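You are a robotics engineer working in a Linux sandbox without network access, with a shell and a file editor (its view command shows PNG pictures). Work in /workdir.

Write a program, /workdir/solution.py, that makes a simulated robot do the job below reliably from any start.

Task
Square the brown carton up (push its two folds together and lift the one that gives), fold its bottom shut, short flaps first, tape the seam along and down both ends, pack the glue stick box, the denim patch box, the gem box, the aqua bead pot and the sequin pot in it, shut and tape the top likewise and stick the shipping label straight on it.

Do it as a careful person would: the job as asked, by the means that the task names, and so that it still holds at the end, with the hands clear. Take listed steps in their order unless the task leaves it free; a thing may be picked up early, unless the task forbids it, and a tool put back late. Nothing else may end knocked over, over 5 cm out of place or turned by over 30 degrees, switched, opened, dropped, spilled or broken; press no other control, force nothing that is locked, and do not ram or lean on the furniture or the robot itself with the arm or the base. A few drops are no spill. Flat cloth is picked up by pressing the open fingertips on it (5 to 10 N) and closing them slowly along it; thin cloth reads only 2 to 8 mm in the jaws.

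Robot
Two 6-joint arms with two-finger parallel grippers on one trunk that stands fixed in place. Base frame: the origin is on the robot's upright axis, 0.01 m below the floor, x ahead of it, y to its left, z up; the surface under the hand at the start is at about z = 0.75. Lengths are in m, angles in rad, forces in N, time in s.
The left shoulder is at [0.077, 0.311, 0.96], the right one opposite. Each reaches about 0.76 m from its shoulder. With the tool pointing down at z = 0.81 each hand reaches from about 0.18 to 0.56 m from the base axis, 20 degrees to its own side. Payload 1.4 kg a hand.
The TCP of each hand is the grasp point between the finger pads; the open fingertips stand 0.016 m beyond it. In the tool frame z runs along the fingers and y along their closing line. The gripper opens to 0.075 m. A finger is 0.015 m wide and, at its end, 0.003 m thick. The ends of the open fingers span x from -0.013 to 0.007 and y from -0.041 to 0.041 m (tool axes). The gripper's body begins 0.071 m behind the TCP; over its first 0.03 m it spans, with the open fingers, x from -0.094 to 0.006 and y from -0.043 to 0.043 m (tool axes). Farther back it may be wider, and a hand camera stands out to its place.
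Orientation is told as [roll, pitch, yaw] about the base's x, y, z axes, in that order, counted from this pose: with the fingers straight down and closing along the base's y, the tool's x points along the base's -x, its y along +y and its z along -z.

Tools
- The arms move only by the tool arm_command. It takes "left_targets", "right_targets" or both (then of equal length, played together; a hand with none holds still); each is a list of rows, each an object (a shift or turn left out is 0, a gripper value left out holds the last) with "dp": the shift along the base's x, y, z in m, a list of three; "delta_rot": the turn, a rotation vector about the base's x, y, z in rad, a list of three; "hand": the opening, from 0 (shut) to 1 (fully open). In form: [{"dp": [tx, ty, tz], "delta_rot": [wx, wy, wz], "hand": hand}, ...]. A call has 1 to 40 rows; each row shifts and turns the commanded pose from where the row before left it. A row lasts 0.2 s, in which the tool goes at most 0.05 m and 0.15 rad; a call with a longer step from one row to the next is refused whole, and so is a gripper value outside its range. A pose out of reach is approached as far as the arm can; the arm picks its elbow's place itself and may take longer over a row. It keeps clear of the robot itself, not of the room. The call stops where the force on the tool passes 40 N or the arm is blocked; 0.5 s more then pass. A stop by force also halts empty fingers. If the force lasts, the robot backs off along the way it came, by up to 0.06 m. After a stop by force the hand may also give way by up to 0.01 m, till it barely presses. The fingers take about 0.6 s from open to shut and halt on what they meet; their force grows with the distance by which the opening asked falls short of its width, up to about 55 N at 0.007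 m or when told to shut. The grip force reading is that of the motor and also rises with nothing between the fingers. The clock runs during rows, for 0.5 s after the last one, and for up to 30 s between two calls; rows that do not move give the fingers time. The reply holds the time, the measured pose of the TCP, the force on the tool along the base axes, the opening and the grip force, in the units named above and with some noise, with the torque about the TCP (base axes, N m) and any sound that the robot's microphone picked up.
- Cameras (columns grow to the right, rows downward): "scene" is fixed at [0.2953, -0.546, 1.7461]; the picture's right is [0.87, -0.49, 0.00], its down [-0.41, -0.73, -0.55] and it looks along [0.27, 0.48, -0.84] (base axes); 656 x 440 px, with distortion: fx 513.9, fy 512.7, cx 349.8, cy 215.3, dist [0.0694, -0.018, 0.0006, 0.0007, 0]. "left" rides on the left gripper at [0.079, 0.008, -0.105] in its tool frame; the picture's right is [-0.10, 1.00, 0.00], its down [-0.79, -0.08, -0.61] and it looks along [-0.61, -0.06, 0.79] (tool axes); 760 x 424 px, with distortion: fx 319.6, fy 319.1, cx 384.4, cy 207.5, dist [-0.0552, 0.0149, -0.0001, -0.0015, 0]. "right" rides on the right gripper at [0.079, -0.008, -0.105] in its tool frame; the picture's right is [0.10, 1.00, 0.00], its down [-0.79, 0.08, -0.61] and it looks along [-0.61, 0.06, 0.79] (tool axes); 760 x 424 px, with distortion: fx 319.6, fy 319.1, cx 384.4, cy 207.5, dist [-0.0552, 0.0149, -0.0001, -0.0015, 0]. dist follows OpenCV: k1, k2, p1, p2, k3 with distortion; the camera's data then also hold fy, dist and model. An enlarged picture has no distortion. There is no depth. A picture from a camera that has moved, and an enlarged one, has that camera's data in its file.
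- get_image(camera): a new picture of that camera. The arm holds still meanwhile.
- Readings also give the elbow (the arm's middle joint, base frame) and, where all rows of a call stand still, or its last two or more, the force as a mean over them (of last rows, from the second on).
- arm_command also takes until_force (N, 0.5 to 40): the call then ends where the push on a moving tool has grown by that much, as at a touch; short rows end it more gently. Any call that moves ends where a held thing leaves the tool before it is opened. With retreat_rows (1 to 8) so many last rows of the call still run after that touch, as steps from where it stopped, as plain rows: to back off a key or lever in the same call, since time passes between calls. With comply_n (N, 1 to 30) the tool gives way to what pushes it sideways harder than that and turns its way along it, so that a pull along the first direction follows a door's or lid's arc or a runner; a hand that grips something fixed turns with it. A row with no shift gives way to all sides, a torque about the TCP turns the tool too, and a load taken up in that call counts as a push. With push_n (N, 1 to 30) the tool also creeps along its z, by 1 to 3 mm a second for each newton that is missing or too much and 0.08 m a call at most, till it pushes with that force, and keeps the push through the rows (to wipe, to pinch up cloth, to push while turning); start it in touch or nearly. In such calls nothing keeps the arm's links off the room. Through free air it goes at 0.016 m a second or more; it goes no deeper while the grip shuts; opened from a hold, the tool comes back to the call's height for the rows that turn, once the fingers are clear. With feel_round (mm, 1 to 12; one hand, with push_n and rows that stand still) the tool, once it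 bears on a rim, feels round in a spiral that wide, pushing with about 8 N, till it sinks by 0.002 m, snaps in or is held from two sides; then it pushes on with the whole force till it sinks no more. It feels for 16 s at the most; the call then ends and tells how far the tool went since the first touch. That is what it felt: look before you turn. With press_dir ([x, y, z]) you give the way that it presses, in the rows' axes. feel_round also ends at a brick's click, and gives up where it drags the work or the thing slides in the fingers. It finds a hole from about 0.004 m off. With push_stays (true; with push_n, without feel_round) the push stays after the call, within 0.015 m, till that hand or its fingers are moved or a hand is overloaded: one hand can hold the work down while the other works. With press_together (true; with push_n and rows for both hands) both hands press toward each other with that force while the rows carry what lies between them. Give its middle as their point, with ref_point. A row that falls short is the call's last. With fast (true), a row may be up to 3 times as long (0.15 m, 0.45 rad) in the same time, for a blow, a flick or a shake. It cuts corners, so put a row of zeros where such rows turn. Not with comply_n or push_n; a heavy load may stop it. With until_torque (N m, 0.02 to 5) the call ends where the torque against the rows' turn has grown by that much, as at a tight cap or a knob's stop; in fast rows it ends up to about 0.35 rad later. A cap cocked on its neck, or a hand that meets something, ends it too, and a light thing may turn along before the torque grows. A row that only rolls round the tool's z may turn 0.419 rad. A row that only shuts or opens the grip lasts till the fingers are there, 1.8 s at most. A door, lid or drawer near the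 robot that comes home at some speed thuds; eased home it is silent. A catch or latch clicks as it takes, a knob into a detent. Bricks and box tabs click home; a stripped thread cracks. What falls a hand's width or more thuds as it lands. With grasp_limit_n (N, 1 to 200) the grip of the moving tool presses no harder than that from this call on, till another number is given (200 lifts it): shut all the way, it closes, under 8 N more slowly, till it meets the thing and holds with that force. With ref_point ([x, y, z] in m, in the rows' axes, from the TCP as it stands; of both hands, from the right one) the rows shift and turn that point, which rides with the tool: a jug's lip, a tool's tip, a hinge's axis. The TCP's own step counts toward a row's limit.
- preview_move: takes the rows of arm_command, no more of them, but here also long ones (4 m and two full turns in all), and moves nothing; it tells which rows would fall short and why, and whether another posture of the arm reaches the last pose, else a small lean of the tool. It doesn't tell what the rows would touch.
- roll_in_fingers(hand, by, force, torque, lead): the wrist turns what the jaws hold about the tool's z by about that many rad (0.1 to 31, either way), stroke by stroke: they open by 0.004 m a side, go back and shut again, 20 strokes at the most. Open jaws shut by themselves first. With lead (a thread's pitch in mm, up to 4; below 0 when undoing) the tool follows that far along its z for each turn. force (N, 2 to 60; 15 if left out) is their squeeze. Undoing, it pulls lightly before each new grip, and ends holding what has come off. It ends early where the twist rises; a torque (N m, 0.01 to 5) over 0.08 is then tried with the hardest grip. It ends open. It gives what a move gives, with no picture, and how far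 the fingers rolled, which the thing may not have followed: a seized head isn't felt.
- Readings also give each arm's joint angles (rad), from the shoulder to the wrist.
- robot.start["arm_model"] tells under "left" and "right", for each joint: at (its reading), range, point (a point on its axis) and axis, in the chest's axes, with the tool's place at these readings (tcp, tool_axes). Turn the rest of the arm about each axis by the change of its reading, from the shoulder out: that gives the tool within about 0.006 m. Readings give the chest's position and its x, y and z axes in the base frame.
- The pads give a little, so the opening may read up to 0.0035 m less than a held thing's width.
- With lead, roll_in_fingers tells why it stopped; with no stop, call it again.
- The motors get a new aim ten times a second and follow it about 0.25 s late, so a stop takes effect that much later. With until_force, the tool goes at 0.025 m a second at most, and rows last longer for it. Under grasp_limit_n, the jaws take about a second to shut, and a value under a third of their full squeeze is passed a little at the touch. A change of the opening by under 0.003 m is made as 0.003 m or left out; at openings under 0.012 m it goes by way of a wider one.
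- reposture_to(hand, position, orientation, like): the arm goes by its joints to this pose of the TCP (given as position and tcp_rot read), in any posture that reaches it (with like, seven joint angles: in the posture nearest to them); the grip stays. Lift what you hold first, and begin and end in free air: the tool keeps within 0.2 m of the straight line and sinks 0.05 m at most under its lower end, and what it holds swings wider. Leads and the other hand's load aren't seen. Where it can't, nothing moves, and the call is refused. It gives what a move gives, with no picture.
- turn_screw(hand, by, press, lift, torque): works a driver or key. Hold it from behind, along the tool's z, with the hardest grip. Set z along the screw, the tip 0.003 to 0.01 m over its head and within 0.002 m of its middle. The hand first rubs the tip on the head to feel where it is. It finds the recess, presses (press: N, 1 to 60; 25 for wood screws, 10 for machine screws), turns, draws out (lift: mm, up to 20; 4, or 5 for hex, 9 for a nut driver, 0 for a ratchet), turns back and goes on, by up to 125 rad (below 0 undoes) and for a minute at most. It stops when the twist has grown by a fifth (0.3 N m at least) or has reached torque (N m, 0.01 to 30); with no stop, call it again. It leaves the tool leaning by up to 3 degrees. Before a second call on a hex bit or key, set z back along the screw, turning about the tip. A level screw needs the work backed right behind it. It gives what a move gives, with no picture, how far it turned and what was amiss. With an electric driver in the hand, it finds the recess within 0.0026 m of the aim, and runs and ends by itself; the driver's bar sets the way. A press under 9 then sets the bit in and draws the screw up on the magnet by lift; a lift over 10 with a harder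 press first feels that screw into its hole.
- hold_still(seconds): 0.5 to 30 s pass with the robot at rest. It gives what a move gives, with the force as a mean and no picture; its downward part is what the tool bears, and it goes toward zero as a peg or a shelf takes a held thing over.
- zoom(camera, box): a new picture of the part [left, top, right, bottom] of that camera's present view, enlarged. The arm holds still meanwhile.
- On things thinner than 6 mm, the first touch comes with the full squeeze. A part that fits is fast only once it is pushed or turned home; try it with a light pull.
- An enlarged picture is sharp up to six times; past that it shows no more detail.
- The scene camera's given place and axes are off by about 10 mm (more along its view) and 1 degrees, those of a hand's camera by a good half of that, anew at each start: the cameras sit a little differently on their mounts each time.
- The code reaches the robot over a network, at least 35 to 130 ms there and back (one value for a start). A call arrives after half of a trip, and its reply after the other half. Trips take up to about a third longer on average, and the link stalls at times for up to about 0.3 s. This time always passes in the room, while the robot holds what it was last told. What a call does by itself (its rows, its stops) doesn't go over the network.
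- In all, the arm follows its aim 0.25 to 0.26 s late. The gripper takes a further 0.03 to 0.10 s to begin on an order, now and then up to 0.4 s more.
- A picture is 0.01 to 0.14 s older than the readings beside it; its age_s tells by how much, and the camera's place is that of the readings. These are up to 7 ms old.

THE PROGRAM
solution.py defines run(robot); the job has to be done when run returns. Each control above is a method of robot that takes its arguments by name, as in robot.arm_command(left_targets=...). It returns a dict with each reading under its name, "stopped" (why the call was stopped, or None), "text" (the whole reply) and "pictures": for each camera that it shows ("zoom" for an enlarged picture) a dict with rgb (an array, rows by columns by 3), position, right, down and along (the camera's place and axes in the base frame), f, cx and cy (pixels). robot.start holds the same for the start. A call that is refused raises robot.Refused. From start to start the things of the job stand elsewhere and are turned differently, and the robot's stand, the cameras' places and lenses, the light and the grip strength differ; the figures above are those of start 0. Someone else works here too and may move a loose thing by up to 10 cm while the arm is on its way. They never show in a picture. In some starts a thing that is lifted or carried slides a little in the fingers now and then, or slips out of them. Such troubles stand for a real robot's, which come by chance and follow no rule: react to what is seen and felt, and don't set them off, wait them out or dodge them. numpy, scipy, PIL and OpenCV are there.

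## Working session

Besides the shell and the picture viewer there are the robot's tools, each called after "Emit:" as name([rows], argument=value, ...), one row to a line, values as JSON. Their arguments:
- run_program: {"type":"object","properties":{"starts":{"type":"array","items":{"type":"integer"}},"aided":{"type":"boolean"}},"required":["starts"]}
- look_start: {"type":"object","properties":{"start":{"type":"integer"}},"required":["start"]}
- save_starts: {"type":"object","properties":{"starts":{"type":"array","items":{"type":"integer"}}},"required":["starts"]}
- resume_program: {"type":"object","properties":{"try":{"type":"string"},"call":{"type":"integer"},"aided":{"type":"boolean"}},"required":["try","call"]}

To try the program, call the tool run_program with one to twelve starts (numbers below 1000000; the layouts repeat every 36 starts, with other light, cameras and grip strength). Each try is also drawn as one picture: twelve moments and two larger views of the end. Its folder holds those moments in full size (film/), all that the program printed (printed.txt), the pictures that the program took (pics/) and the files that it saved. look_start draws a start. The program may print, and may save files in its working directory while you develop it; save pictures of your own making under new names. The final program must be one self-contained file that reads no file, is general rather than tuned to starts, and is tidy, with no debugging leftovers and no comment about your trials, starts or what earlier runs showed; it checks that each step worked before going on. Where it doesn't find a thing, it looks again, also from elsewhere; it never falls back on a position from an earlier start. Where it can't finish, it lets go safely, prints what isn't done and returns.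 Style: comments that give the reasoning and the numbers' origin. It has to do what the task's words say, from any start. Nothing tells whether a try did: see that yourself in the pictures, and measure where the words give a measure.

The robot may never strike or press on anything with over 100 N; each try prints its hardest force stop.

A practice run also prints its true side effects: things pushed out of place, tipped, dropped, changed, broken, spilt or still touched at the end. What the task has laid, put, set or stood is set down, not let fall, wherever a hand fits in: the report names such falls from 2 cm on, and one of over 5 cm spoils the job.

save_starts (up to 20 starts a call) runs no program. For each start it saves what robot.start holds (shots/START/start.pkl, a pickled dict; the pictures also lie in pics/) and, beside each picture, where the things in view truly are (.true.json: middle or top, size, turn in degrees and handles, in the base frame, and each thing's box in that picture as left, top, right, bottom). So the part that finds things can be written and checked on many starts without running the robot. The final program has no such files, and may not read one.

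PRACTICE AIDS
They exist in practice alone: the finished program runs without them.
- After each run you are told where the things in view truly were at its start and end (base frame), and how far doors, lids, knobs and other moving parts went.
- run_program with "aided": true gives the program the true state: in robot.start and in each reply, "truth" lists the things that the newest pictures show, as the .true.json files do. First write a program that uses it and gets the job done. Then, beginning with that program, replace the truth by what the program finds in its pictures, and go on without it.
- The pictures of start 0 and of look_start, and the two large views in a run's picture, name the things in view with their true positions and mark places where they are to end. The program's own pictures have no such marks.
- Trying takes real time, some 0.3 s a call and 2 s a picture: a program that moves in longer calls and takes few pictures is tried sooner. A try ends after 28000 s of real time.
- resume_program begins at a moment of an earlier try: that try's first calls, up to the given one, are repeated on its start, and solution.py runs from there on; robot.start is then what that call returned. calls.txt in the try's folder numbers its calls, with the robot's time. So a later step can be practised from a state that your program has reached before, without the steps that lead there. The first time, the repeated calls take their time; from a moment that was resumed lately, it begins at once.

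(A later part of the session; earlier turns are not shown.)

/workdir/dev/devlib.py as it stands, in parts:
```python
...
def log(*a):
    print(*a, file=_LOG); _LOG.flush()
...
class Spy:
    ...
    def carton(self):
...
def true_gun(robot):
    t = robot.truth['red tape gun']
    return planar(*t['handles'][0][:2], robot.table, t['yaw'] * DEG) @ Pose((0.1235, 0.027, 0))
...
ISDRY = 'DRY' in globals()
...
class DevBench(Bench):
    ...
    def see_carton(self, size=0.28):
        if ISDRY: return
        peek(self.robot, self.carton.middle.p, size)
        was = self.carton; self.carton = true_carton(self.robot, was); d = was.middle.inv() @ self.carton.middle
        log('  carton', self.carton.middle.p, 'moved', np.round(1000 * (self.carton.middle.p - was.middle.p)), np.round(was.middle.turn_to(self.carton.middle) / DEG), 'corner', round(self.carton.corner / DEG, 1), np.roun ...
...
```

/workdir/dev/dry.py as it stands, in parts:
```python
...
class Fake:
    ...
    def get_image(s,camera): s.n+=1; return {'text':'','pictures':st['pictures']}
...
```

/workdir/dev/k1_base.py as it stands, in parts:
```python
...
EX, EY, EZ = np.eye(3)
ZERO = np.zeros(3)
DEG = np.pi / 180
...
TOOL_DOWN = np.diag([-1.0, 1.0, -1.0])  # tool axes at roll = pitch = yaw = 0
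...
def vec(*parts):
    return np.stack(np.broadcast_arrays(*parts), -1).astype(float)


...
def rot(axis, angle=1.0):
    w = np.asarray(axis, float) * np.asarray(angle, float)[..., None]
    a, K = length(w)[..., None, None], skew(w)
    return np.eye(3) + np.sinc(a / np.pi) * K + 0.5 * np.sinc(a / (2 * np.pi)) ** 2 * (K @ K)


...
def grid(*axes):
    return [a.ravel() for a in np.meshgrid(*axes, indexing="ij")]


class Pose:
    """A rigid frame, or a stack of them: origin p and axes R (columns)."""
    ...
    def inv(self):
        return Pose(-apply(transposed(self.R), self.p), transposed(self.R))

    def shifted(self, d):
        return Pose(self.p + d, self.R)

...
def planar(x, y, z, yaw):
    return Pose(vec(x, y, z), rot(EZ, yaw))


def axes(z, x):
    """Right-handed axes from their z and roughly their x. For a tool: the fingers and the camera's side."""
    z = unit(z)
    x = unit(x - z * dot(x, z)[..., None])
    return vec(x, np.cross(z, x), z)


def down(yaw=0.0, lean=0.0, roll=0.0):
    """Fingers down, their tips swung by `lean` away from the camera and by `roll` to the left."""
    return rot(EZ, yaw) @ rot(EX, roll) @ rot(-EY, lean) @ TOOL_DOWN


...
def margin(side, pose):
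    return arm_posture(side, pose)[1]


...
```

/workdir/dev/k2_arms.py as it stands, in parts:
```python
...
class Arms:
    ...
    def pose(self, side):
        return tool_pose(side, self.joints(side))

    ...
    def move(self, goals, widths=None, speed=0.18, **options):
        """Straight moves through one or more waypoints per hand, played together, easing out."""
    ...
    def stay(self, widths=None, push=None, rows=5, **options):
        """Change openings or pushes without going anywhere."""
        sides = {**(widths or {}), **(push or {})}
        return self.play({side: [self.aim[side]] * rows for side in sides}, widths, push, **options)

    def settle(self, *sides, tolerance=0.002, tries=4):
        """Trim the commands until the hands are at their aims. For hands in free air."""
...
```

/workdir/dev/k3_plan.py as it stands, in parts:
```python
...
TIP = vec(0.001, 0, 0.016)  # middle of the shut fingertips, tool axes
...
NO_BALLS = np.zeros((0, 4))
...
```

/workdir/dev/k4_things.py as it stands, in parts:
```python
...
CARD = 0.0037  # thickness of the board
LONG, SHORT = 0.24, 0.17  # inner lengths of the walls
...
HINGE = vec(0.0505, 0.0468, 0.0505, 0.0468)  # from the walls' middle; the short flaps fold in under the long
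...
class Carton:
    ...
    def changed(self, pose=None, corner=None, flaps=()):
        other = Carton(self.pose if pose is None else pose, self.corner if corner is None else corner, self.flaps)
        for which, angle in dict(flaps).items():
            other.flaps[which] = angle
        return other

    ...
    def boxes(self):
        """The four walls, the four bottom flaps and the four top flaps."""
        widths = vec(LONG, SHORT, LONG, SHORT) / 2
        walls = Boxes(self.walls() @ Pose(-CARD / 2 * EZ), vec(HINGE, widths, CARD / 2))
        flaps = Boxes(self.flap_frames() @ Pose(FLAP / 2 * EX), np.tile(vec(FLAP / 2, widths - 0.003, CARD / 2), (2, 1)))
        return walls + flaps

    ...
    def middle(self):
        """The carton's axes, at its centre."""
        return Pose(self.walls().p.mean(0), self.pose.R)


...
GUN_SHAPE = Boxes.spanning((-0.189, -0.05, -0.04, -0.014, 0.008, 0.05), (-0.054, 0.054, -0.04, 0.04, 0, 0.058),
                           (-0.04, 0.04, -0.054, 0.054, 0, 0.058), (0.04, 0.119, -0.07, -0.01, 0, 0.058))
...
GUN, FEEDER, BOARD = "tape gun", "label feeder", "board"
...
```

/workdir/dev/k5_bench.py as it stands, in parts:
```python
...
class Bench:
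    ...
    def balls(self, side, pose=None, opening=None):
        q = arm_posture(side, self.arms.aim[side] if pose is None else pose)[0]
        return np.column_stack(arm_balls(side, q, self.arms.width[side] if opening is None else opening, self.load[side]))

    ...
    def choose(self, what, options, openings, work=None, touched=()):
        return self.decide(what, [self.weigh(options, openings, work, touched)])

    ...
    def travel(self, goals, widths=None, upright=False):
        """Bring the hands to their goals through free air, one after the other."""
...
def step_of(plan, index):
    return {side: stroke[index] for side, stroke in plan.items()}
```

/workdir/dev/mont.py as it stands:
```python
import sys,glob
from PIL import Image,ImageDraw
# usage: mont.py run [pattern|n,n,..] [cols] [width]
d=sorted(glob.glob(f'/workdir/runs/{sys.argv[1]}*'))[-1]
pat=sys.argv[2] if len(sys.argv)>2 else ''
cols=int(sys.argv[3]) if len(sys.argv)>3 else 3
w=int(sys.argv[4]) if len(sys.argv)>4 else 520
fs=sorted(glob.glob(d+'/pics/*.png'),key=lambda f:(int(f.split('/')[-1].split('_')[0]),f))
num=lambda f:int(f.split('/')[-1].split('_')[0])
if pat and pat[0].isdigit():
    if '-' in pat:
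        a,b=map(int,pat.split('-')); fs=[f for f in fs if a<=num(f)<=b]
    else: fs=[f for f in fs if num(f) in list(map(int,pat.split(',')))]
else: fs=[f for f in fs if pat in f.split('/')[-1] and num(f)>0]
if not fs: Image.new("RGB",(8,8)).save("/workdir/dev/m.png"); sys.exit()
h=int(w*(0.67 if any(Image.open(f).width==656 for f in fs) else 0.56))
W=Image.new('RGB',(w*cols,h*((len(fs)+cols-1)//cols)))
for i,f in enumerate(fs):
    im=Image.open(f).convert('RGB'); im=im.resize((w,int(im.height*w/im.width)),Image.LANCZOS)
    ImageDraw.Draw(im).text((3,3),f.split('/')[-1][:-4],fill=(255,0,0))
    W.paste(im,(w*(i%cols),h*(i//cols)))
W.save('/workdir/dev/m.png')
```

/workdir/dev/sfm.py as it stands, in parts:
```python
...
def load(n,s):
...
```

```bash
cd /workdir && dev/L zoom 2 640
```

```text
runs/038_start28
#59 zoom scene C[0.354, -0.024, 0.884] y-83 t90 lb=62 rb=53 W=87.7
 carton [0.441 -0.016 0.884] moved [-0. -0. 0.] [0. 0. 0.] corner 87.7 [[-2, 53, -2, 62], [1, 0, 0, 0]]
> fold the flaps scores [0.27]
> left margin 0.25 z[0.05 -0.41 -0.91] cam[-0.27 -0.88 0.38] -> z[0. 0. -1.] cam[-0.26 -0.97 0. ]
> right margin 0.44 z[0.14 0.56 -0.81] cam[-0.73 -0.49 -0.47] -> z[0.14 0.56 -0.81] cam[-0.73 -0.49 -0.47]
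#60 | L[0.426 0.073 0.991] e[-4 0 -3] r[0 1 0] F[4 0 3] w0.0
#61 | R[0.448 -0.116 0.993] e[-3 -1 -6] r[0 1 0] F[12 2 4] w0.0
#62 | L[0.43 0.056 0.975] e[-2 -1 -1] r[0 0 0] F[-10 4 -4] w0.0 | R[0.446 -0.1 0.98 ] e[-2 -2 -4] r[0 1 0] F[11 1 4] w0.0 C[0.354, -0.023, 0.884] y-83 t90 lb=62 rb=54 W=87.5
#63 | L[0.431 0.049 0.963] e[-1 -2 -5] r[0 1 0] F[-10 4 -4] w0.0 | R[0.446 -0.094 0.97 ] e[-1 -3 -3] r[-1 0 0] F[2 -3 4] w0.0 C[0.354, -0.023, 0.884] y-83 t90 lb=70 rb=64 W=87.5
#64 | L[0.432 0.046 0.953] e[-1 -3 -4] r[0 1 0] F[-9 5 -1] w0.0 | R[0.446 -0.088 0.955] e[-1 -2 -6] r[-1 1 0] F[0 -2 5] w0.0 C[0.354, -0.023, 0.884] y-83 t90 lb=80 rb=79 W=87.5
#65 | L[0.431 0.043 0.938] e[-2 -3 -8] r[0 1 0] F[-10 5 -2] w0.0 | R[0.445 -0.086 0.941] e[-2 -2 -8] r[-1 1 0] F[1 -1 6] w0.0 C[0.354, -0.023, 0.884] y-83 t90 lb=95 rb=92 W=87.7
#66 | L[0.432 0.046 0.928] e[-1 -1 -8] r[0 1 0] F[-10 5 -1] w0.0 | R[0.445 -0.089 0.93 ] e[-1 -4 -7] r[-1 1 0] F[1 1 6] w0.0 C[0.354, -0.023, 0.884] y-83 t90 lb=106 rb=103 W=87.7
#67 | L[0.431 0.047 0.919] e[-2 -2 -7] r[1 1 0] F[-5 1 2] w0.0 | R[0.445 -0.094 0.913] e[-2 -7 -11] r[-2 1 0] F[0 2 5] w0.0 C[0.354, -0.023, 0.884] y-83 t90 lb=117 rb=120 W=87.7
#68 | L[0.43 0.056 0.904] e[-2 4 -12] r[2 1 0] F[-9 3 -1] w0.0 | R[0.445 -0.104 0.9 ] e[-2 -12 -14] r[-3 1 -1] F[-1 4 5] w0.0 C[0.354, -0.023, 0.884] y-83 t90 lb=136 rb=137 W=87.7
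#69 hold t=236.4 | L[0.426 0.06 0.903] e[-7 8 -13] r[3 2 0] F[-8 3 0] w0.0 | R[0.445 -0.104 0.9 ] e[-2 -12 -14] r[-3 1 -1] F[-1 4 5] w0.0 C[0.354, -0.023, 0.884] y-83 t90 lb=141 rb=137 W=87.7
#70 hold t=263.7 | L[0.426 0.06 0.903] e[-7 8 -13] r[3 2 0] F[-8 3 0] w0.0 | R[0.445 -0.104 0.9 ] e[-2 -12 -14] r[-3 1 -1] F[-1 4 6] w0.0
#71 hold t=291.0 | L[0.426 0.06 0.903] e[-7 8 -13] r[3 2 0] F[-8 3 0] w0.0 | R[0.445 -0.104 0.9 ] e[-2 -12 -14] r[-3 1 -1] F[-1 4 6] w0.0
#72 | L[0.432 0.059 0.974] e[0 2 -2] r[1 1 0] F[9 -5 2] w0.0 | R[0.452 -0.101 0.981] e[4 -3 -2] r[-1 0 0] F[-1 1 -5] w0.0 C[0.355, -0.016, 0.884] y-83 t90 lb=90 rb=83 W=87.7
 carton [0.441 -0.01 0.884] moved [1. 6. -0.] [-0. 0. -0.] corner 87.7 [[-1, 83, -1, 90], [1, 0, 0, 0]]
> fold the flaps scores [1.13]
> left margin 0.26 z[0.34 -0.4 -0.85] cam[-0.57 -0.81 0.15] -> z[0.34 -0.4 -0.85] cam[-0.57 -0.81 0.15]
> right margin 0.75 z[0.83 0.28 -0.49] cam[0.36 -0.93 0.09] -> z[0.83 0.28 -0.49] cam[0.36 -0.93 0.09]
#74 | L[0.551 0.013 0.999] e[2 2 -5] r[0 0 1] F[-4 2 1] w0.0
#75 | R[0.316 -0.029 0.996] e[0 -2 -3] r[0 1 0] F[0 0 4] w0.0 C[0.355, -0.016, 0.884] y-83 t90 lb=86 rb=83 W=87.7
#76 | L[0.531 0.006 1.008] e[5 -1 -2] r[-1 0 0] F[16 -4 5] w0.0 | R[0.336 -0.025 1. ] e[-2 -1 -4] r[-1 1 0] F[-5 -6 -2] w0.0 C[0.347, -0.02, 0.884] y-83 t90 lb=86 rb=83 W=87.9
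#77 | L[0.519 0.008 1.007] e[10 2 -2] r[-1 -1 1] F[18 -4 5] w0.0 | R[0.35 -0.023 0.998] e[-5 -1 -5] r[-1 1 0] F[-10 -6 0] w0.0 C[0.352, -0.023, 0.884] y-82 t90 bb=13 fb=11 lb=86 rb=83 W=89.0
#78 | L[0.508 0.008 0.999] e[14 4 -4] r[0 -1 2] F[17 -2 4] w0.0 | R[0.363 -0.023 0.989] e[-7 -3 -8] r[-1 2 1] F[-11 -5 2] w0.0 C[0.364, -0.028, 0.884] y-80 t90 bb=30 fb=14 lb=86 rb=84 W=90.4
#79 | L[0.506 0.008 0.996] e[25 5 2] r[0 -4 4] F[16 -2 6] w0.0 | R[0.376 -0.021 0.981] e[-8 -3 -7] r[-2 1 1] F[-12 -5 4] w0.0 C[0.368, -0.028, 0.884] y-80 t90 bb=35 fb=26 lb=86 rb=85 W=90.3
#80 | L[0.488 0.005 0.979] e[19 4 -1] r[1 -3 3] F[14 -2 5] w0.0 | R[0.389 -0.018 0.972] e[-6 -1 -2] r[-1 0 0] F[-8 1 8] w0.0 C[0.368, -0.028, 0.884] y-80 t90 bb=56 fb=45 lb=88 rb=88 W=90.3
#81 | L[0.477 0.003 0.961] e[14 3 -4] r[1 -2 2] F[12 -2 5] w0.0 | R[0.398 -0.017 0.959] e[-3 0 0] r[-1 0 0] F[-6 0 9] w0.0 C[0.368, -0.028, 0.884] y-80 t90 bb=74 fb=66 lb=89 rb=89 W=90.3
#82 | L[0.473 0.003 0.946] e[12 3 -2] r[1 -2 2] F[4 -1 7] w0.0 | R[0.403 -0.016 0.944] e[-1 0 2] r[-1 0 0] F[-2 2 10] w0.0 C[0.368, -0.028, 0.884] y-80 t90 bb=88 fb=86 lb=90 rb=90 W=90.3
#83 hold t=339.9 | L[0.473 0.003 0.946] e[12 3 -2] r[1 -2 2] F[4 -1 7] w0.0 | R[0.402 -0.016 0.942] e[-1 0 0] r[-1 0 0] F[-3 1 9] w0.0 C[0.368, -0.028, 0.884] y-80 t90 bb=89 fb=90 lb=90 rb=90 W=90.3
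#84 hold t=365.4 | L[0.473 0.003 0.946] e[12 3 -2] r[1 -2 2] F[4 -1 6] w0.0 | R[0.402 -0.016 0.942] e[-1 0 0] r[-1 0 0] F[-3 1 9] w0.0 C[0.368, -0.028, 0.884] y-80 t90 bb=89 fb=90 lb=90 rb=90 W=90.4
#85 | L[0.526 0.008 1.007] e[0 0 -3] r[0 1 0] F[-16 3 -7] w0.0 | R[0.338 -0.025 1.001] e[0 -1 -3] r[-1 1 0] F[5 6 1] w0.0 C[0.363, -0.029, 0.884] y-80 t90 bb=52 fb=53 lb=88 rb=88 W=90.7
 carton [0.448 -0.013 0.884] moved [7. -3. 0.] [0. -0. 3.] corner 90.8 [[53, 88, 52, 88], [2, 0, 0, 0]]
#87 | L[0.27 0.379 1.059] e[0 -1 -1] r[0 1 1] F[4 1 4] w0.0
#88 | R[0.268 -0.382 1.06 ] e[-2 -2 0] r[0 1 0] F[1 2 -6] w0.0 C[0.363, -0.029, 0.884] y-80 t90 fb=53 lb=88 rb=88 W=90.7
 carton [0.448 -0.013 0.884] moved [0. 0. 0.] [-0. 0. 0.] corner 91.0 [[53, 88, 52, 88], [2, 0, 0, 0]]
real time 221
```

View /workdir/dev/m.png

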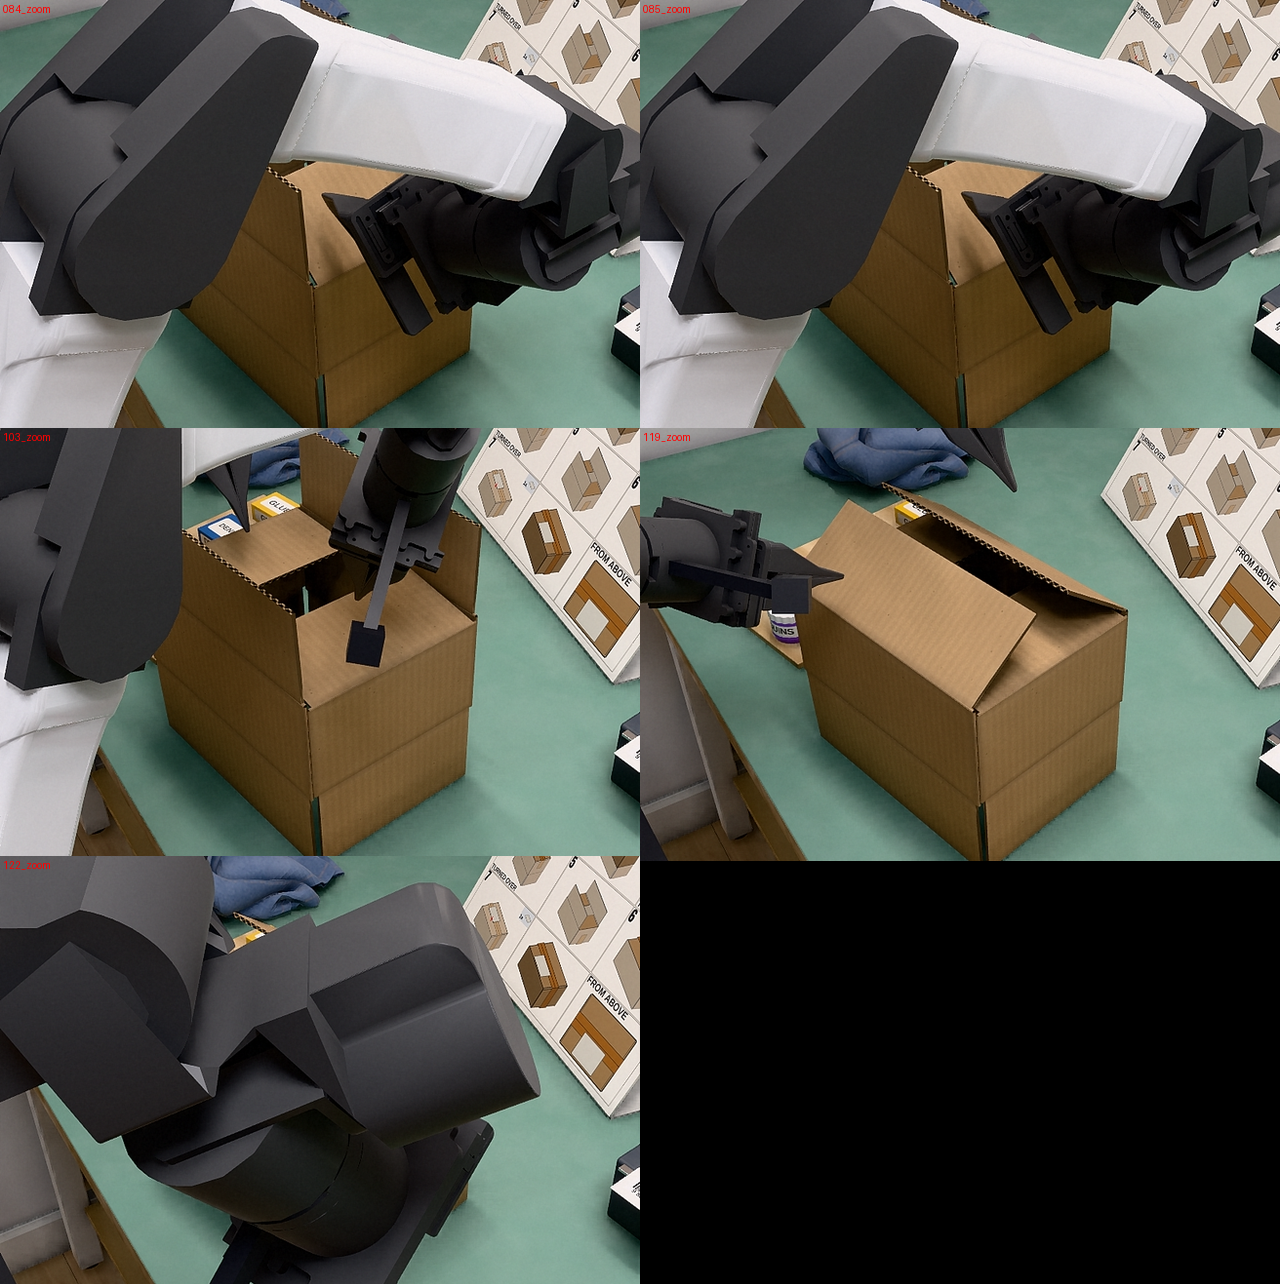

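```bash
cd /workdir
ls runs/027_start28/pics runs/028_start28/pics runs/029_start28/pics | grep png | tr '\n' ' '; python3 dev/mont.py 029 zoom 3 520
```

```text
000_left.png 000_right.png 000_scene.png 003_right.png 011_right.png 018_right.png 019_left.png 020_zoom.png 000_left.png 000_right.png 000_scene.png 018_right.png 035_zoom.png 039_zoom.png 041_zoom.png 046_zoom.png 049_zoom.png 050_zoom.png 036_zoom.png 039_zoom.png 042_zoom.png 045_zoom.png 048_zoom.png 053_zoom.png 057_zoom.png 
```

View /workdir/dev/m.png

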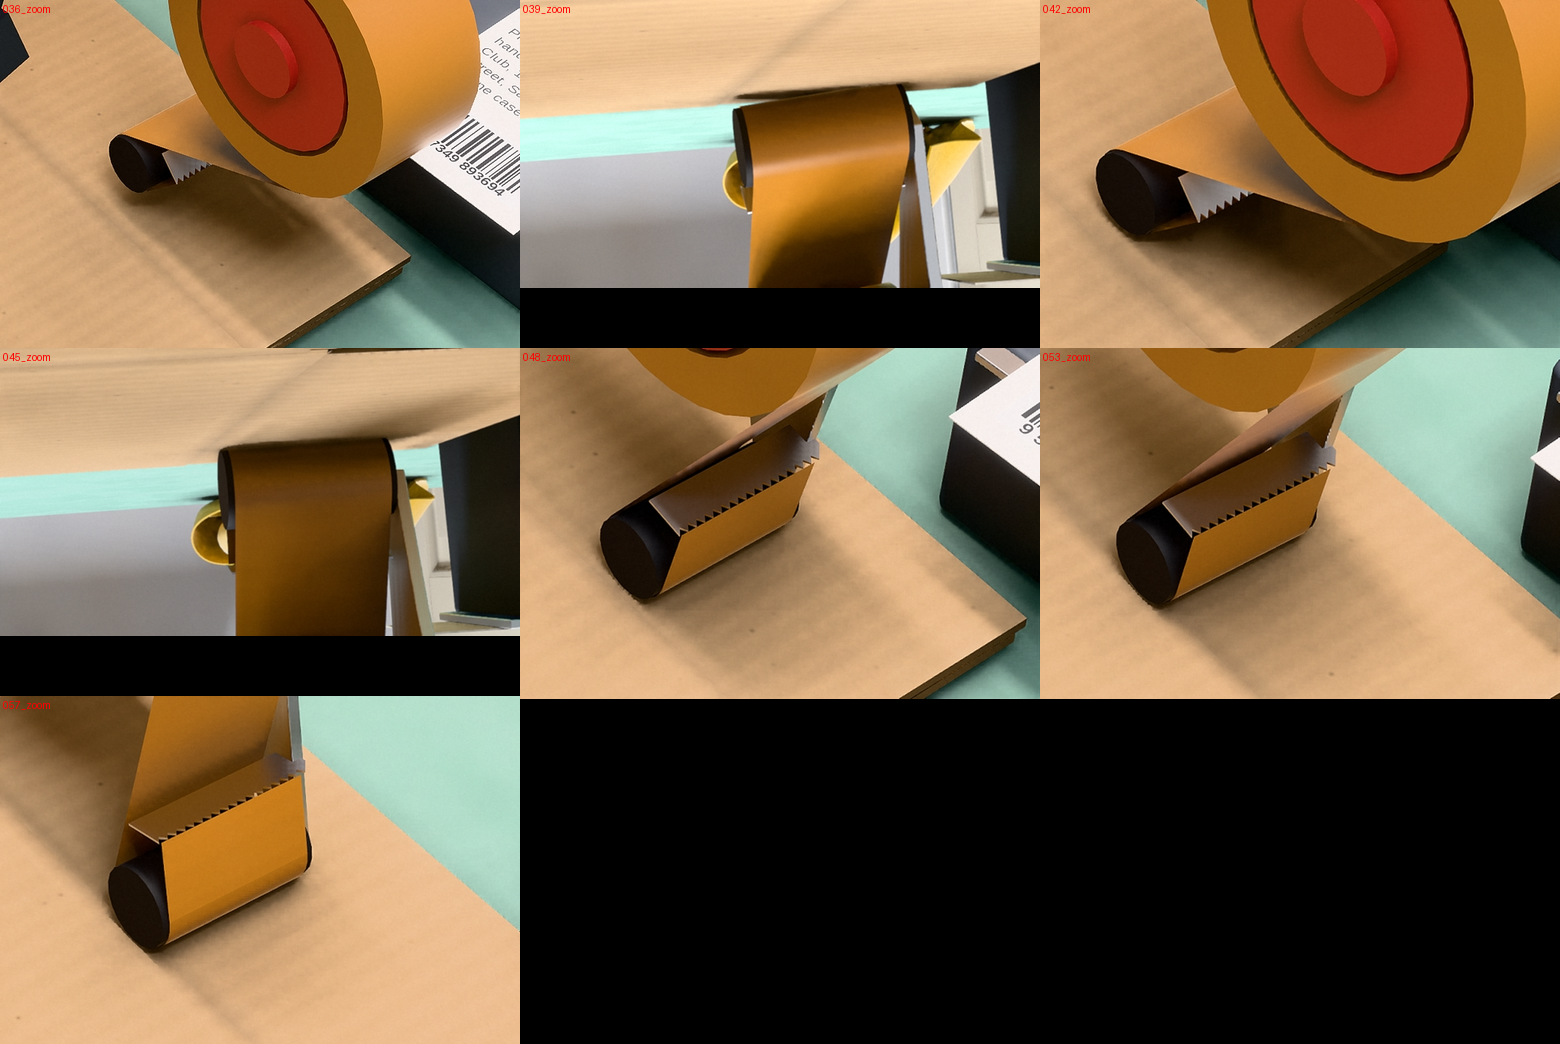

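```bash
cd /workdir && sed -i 's/^REST = .*/REST = {side: Pose((0.27, -MIRROR[side] * 0.46, 1.02), down(0, 15 * DEG)) for side in SIDES}/' dev/k5_bench.py && cat > dev/k8_tape.py <<'E'


# ----------------------------------------------------------------------------
# The tape gun
# ----------------------------------------------------------------------------
ROLLER, ROLLER_RADIUS = vec(0.106, -0.057, 0.029), 0.0125
GUN_WEIGHT, GUN_CENTRE = 3.7, vec(-0.01, -0.012, 0.025)
HANDLE_OPENING = 0.05
CARRY_GRIP = Pose((-0.09, -0.027, 0.024), down(0, 25 * DEG))
TAPING_GRIP = Pose((-0.08, -0.027, 0.024), down(np.pi, 0))


def take_gun(bench, grip):
    arms, at = bench.arms, bench.places[GUN] @ grip
    bench.travel({RIGHT: at @ Pose(-0.06 * EZ)}, {RIGHT: HANDLE_OPENING})
    arms.move({RIGHT: at}, speed=0.06)
    arms.settle(RIGHT, tolerance=0.003, tries=2)
    arms.stay({RIGHT: 0}, rows=1, grasp_limit_n=200)
    del bench.places[GUN]
    bench.held = grip.inv()
    arms.burden[RIGHT], bench.load[RIGHT] = (GUN_WEIGHT, bench.held @ GUN_CENTRE), GUN_SHAPE.at(bench.held).balls()
    arms.move({RIGHT: at.shifted(0.04 * EZ)}, speed=0.06)


def put_gun(bench, place):
    arms, at = bench.arms, place @ bench.held.inv()
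    bench.travel({RIGHT: at.shifted(0.04 * EZ)})
    arms.move({RIGHT: at}, speed=0.05)
    arms.burden[RIGHT], bench.load[RIGHT], bench.places[GUN] = (0.0, ZERO), NO_BALLS, place
    arms.stay(push={RIGHT: ZERO}, rows=2)
    arms.stay({RIGHT: HANDLE_OPENING}, rows=1)
    arms.move({RIGHT: at @ Pose(-0.06 * EZ)}, speed=0.1)


def lid_frame(carton):
    """The middle of the standing carton's upper face: x along the seam to the left, z up."""
    along = carton.pose.R[:, 1] * np.sign(carton.pose.R[1, 1])
    return Pose(carton.middle.p + (HINGE[0] + CARD / 2) * EZ, axes(EZ, along))


def gun_on_lid(x, z, lean):
    return Pose(vec(x, 0, z), rot(-EY, lean) @ axes(EY, -EZ)) @ Pose(-ROLLER)
E
cat > dev/e7.py <<'E'
def experiment(robot, A):
    b=DevBench(robot,A); b.places[GUN]=true_gun(robot)
    take_gun(b,CARRY_GRIP); put_gun(b,planar(0.39,-0.45,robot.table,-110*DEG)@Pose((0.085,0.027,0)))
    if not ISDRY: robot.get_image(camera=RIGHT); b.places[GUN]=true_gun(robot)
    take_gun(b,TAPING_GRIP)
    lid=lid_frame(b.carton); E=LONG/2+CARD+ROLLER_RADIUS
    for lean in (0,15,30,45,60): log('>',lean,margin(RIGHT,lid@gun_on_lid(vec(-E-0.03,-E,-E,-0.1,0,0.12),vec(-0.045,-0.045,0,0.013,0.013,0.013),lean*DEG)@TAPING_GRIP))
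    for lean in (-15,-30,-45,-60): log('>',lean,margin(RIGHT,lid@gun_on_lid(vec(-0.1,0,0.12,E),vec(0.013,0.013,0.013,-0.045),lean*DEG)@TAPING_GRIP))
    b.travel({RIGHT:lid@gun_on_lid(-E-0.04,-0.045,40*DEG)@TAPING_GRIP})
    shut=b.carton.changed(flaps={(0,0):np.pi/2,(0,2):np.pi/2})
    lean,tw,face=grid(np.arange(0,60,5)*DEG,np.arange(-40,41,10)*DEG,(0,np.pi))
    st=lid@Pose(vec(0.06,0,[0.06,0]),(rot(EZ,tw)@rot(EY,lean)@rot(EZ,face)@TOOL_DOWN)[:,None])@Pose(-TIP)
    p=b.choose('hold',{LEFT:(st,(lean-0.5)**2+tw**2)},{LEFT:0.075},[b.carton.boxes(),shut.boxes()])
    b.travel(step_of(p,0),{LEFT:0.075}); A.move(step_of(p,1),speed=0.05,push={LEFT:-12*EZ})
    b.see_carton()
    robot.get_image(camera=RIGHT); robot.get_image(camera=LEFT)
E
dev/B e7.py 28 038 88
```

```text
resume 038_start28 88
> 0 [0.636 0.649 0.793 0.866 0.928 0.685]
> 15 [0.597 0.589 0.726 0.774 0.862 0.79 ]
> 30 [0.563 0.534 0.652 0.673 0.705 0.895]
> 45 [0.454 0.446 0.584 0.576 0.556 0.697]
> 60 [0.214 0.186 0.416 0.475 0.436 0.48 ]
> -15 [0.943 0.792 0.597 0.577]
> -30 [0.882 0.686 0.529 0.512]
> -45 [0.77  0.609 0.465 0.464]
> -60 [0.694 0.556 0.092 0.012]
> hold scores [0.0]
>     left margin 0.32 z[ 0.08 -0.49 -0.87] cam[-0.15  0.85 -0.5 ] -> z[ 0.08 -0.49 -0.87] cam[-0.15  0.85 -0.5 ]
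dry calls 22 worst margin (np.float64(0.246), 19, 'left', array([0.293, 0.359, 1.069]))
```

Emit:
resume_program(try="038_start28", call=88, aided=true)

```text
start 28: the program ran to its end; ended at 417 s after 21 calls; force stops 0; side effects: order carton back bottom is still touched; order carton front bottom is still touched; order tape gun is still touched; picture: runs/039_start28/film.png
truly, at the start (base frame, m): brown carton middle [0.493, 0.022, 0.75], turned -91.0 degrees; glue stick box middle [0.617, 0.331, 0.768], turned -80.0 degrees; brown carton inside top [0.449, 0.023, 0.836], turned -91.0 degrees; denim patch box middle [0.538, 0.317, 0.767], turned -80.0 degrees; gem box middle [0.458, 0.303, 0.769], turned -80.0 degrees; aqua bead pot middle [0.373, 0.334, 0.775], turned -80.0 degrees; sequin pot middle [0.389, 0.245, 0.775], turned -80.0 degrees; shipping label middle [0.673, -0.267, 0.823], turned -87.0 degrees; brown carton back bottom flap middle [0.396, -0.145, 0.76], turned to 0.0 degrees (shut 90.0, open 0.0); brown carton front bottom flap middle [0.4, 0.024, 0.75], turned to 0.0 degrees (shut 90.0, open 0.0); brown carton right bottom flap middle [0.399, -0.181, 0.753], turned to -0.0 degrees (shut 90.0, open 0.0); brown carton left bottom flap middle [0.404, 0.059, 0.757], turned to 0.0 degrees (shut 90.0, open 0.0); brown carton back wall middle [0.49, -0.147, 0.76], turned to 178.0 degrees (shut 90.0, open 0.0); brown carton right wall middle [0.489, -0.183, 0.753], turned to 2.0 degrees (shut 90.0, open 0.0); brown carton left wall middle [0.494, 0.057, 0.757], turned to 2.0 degrees (shut 90.0, open 0.0); brown carton back top flap middle [0.583, -0.15, 0.76], turned to 0.0 degrees (shut 90.0, open 0.0)
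truly, at the end (base frame, m): brown carton middle [0.364, -0.028, 0.884], turned -80.0 degrees; glue stick box middle [0.617, 0.332, 0.768], turned -80.0 degrees; brown carton inside top [0.45, -0.013, 0.929], turned -80.0 degrees; denim patch box middle [0.539, 0.325, 0.767], turned -82.0 degrees; gem box middle [0.458, 0.304, 0.769], turned -80.0 degrees; aqua bead pot middle [0.373, 0.335, 0.775], turned -80.0 degrees; sequin pot middle [0.389, 0.246, 0.775], turned -80.0 degrees; shipping label middle [0.673, -0.267, 0.823], turned -87.0 degrees; brown carton left bottom flap middle [0.437, 0.065, 0.931], turned to 90.0 degrees (shut 90.0, open 0.0); brown carton left wall middle [0.429, 0.108, 0.884], turned to 90.7 degrees (shut 90.0, open 0.0); red tape gun middle [0.498, -0.295, 0.966], turned 101.0 degrees; brown carton front bottom flap middle [0.407, -0.021, 0.935], turned to 90.3 degrees (shut 90.0, open 0.0); brown carton back bottom flap middle [0.492, -0.004, 0.935], turned to 89.7 degrees (shut 90.0, open 0.0); brown carton back wall middle [0.535, 0.003, 0.884], turned to 89.3 degrees (shut 90.0, open 0.0); brown carton right bottom flap middle [0.462, -0.09, 0.931], turned to 90.0 degrees (shut 90.0, open 0.0); brown carton right wall middle [0.47, -0.132, 0.884], turned to 90.7 degrees (shut 90.0, open 0.0)
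truly, parts that move: brown carton back bottom flap turns from 90 (shut) to 0 (open) degrees: 0 at the start, -1.5 to 89.7 on the way, 89.7 at the end; brown carton front bottom flap turns from 90 (shut) to 0 (open) degrees: 0 at the start, -1.5 to 90.3 on the way, 90.3 at the end; brown carton right bottom flap turns from 90 (shut) to 0 (open) degrees: -0 at the start, -0 to 136.6 on the way, 90 at the end; brown carton left bottom flap turns from 90 (shut) to 0 (open) degrees: 0 at the start, 0 to 141.2 on the way, 90 at the end; brown carton back wall turns from 90 (shut) to 0 (open) degrees: 178 at the start, 89.3 to 178 on the way, 89.3 at the end; brown carton right wall turns from 90 (shut) to 0 (open) degrees: 2 at the start, 2 to 90.7 on the way, 90.7 at the end; brown carton left wall turns from 90 (shut) to 0 (open) degrees: 2 at the start, 2 to 90.7 on the way, 90.7 at the end; brown carton back top flap turns from 90 (shut) to 0 (open) degrees: 0 at the start, 0 to 3.5 on the way, 0.5 at the end
```

```bash
cd /workdir && N=14 dev/L "" 2 640
```

```text
runs/039_start28
> 30 [0.563 0.534 0.652 0.673 0.705 0.895]
> 45 [0.454 0.446 0.584 0.576 0.556 0.697]
> 60 [0.214 0.186 0.416 0.475 0.436 0.48 ]
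> -15 [0.943 0.792 0.597 0.577]
> -30 [0.882 0.686 0.529 0.512]
> -45 [0.77 0.609 0.465 0.464]
> -60 [0.694 0.556 0.092 0.012]
#104 | R[0.505 -0.324 1.009] e[-2 2 -6] r[1 2 0] F[0 -2 1] w21.8 C[0.363, -0.029, 0.884] y-80 t90 bb=52 fb=53 lb=88 rb=88 W=90.7
> hold scores [0.0]
> left margin 0.32 z[0.08 -0.49 -0.87] cam[-0.15 0.85 -0.5 ] -> z[0.08 -0.49 -0.87] cam[-0.15 0.85 -0.5 ]
#105 | L[0.438 0.052 1.011] e[1 -1 0] r[0 0 0] F[-10 5 -6] w74.9
#106 | L[0.435 0.058 0.948] e[-3 4 -3] r[2 1 0] F[3 0 17] w74.6 C[0.364, -0.028, 0.884] y-80 t90 bb=90 fb=90 lb=90 rb=90 W=90.7
 carton [0.449 -0.012 0.884] moved [1. 0. -0.] [-0. 0. -0.] corner 90.7 [[90, 90, 90, 90], [2, 0, 0, 0]]
real time 52
```

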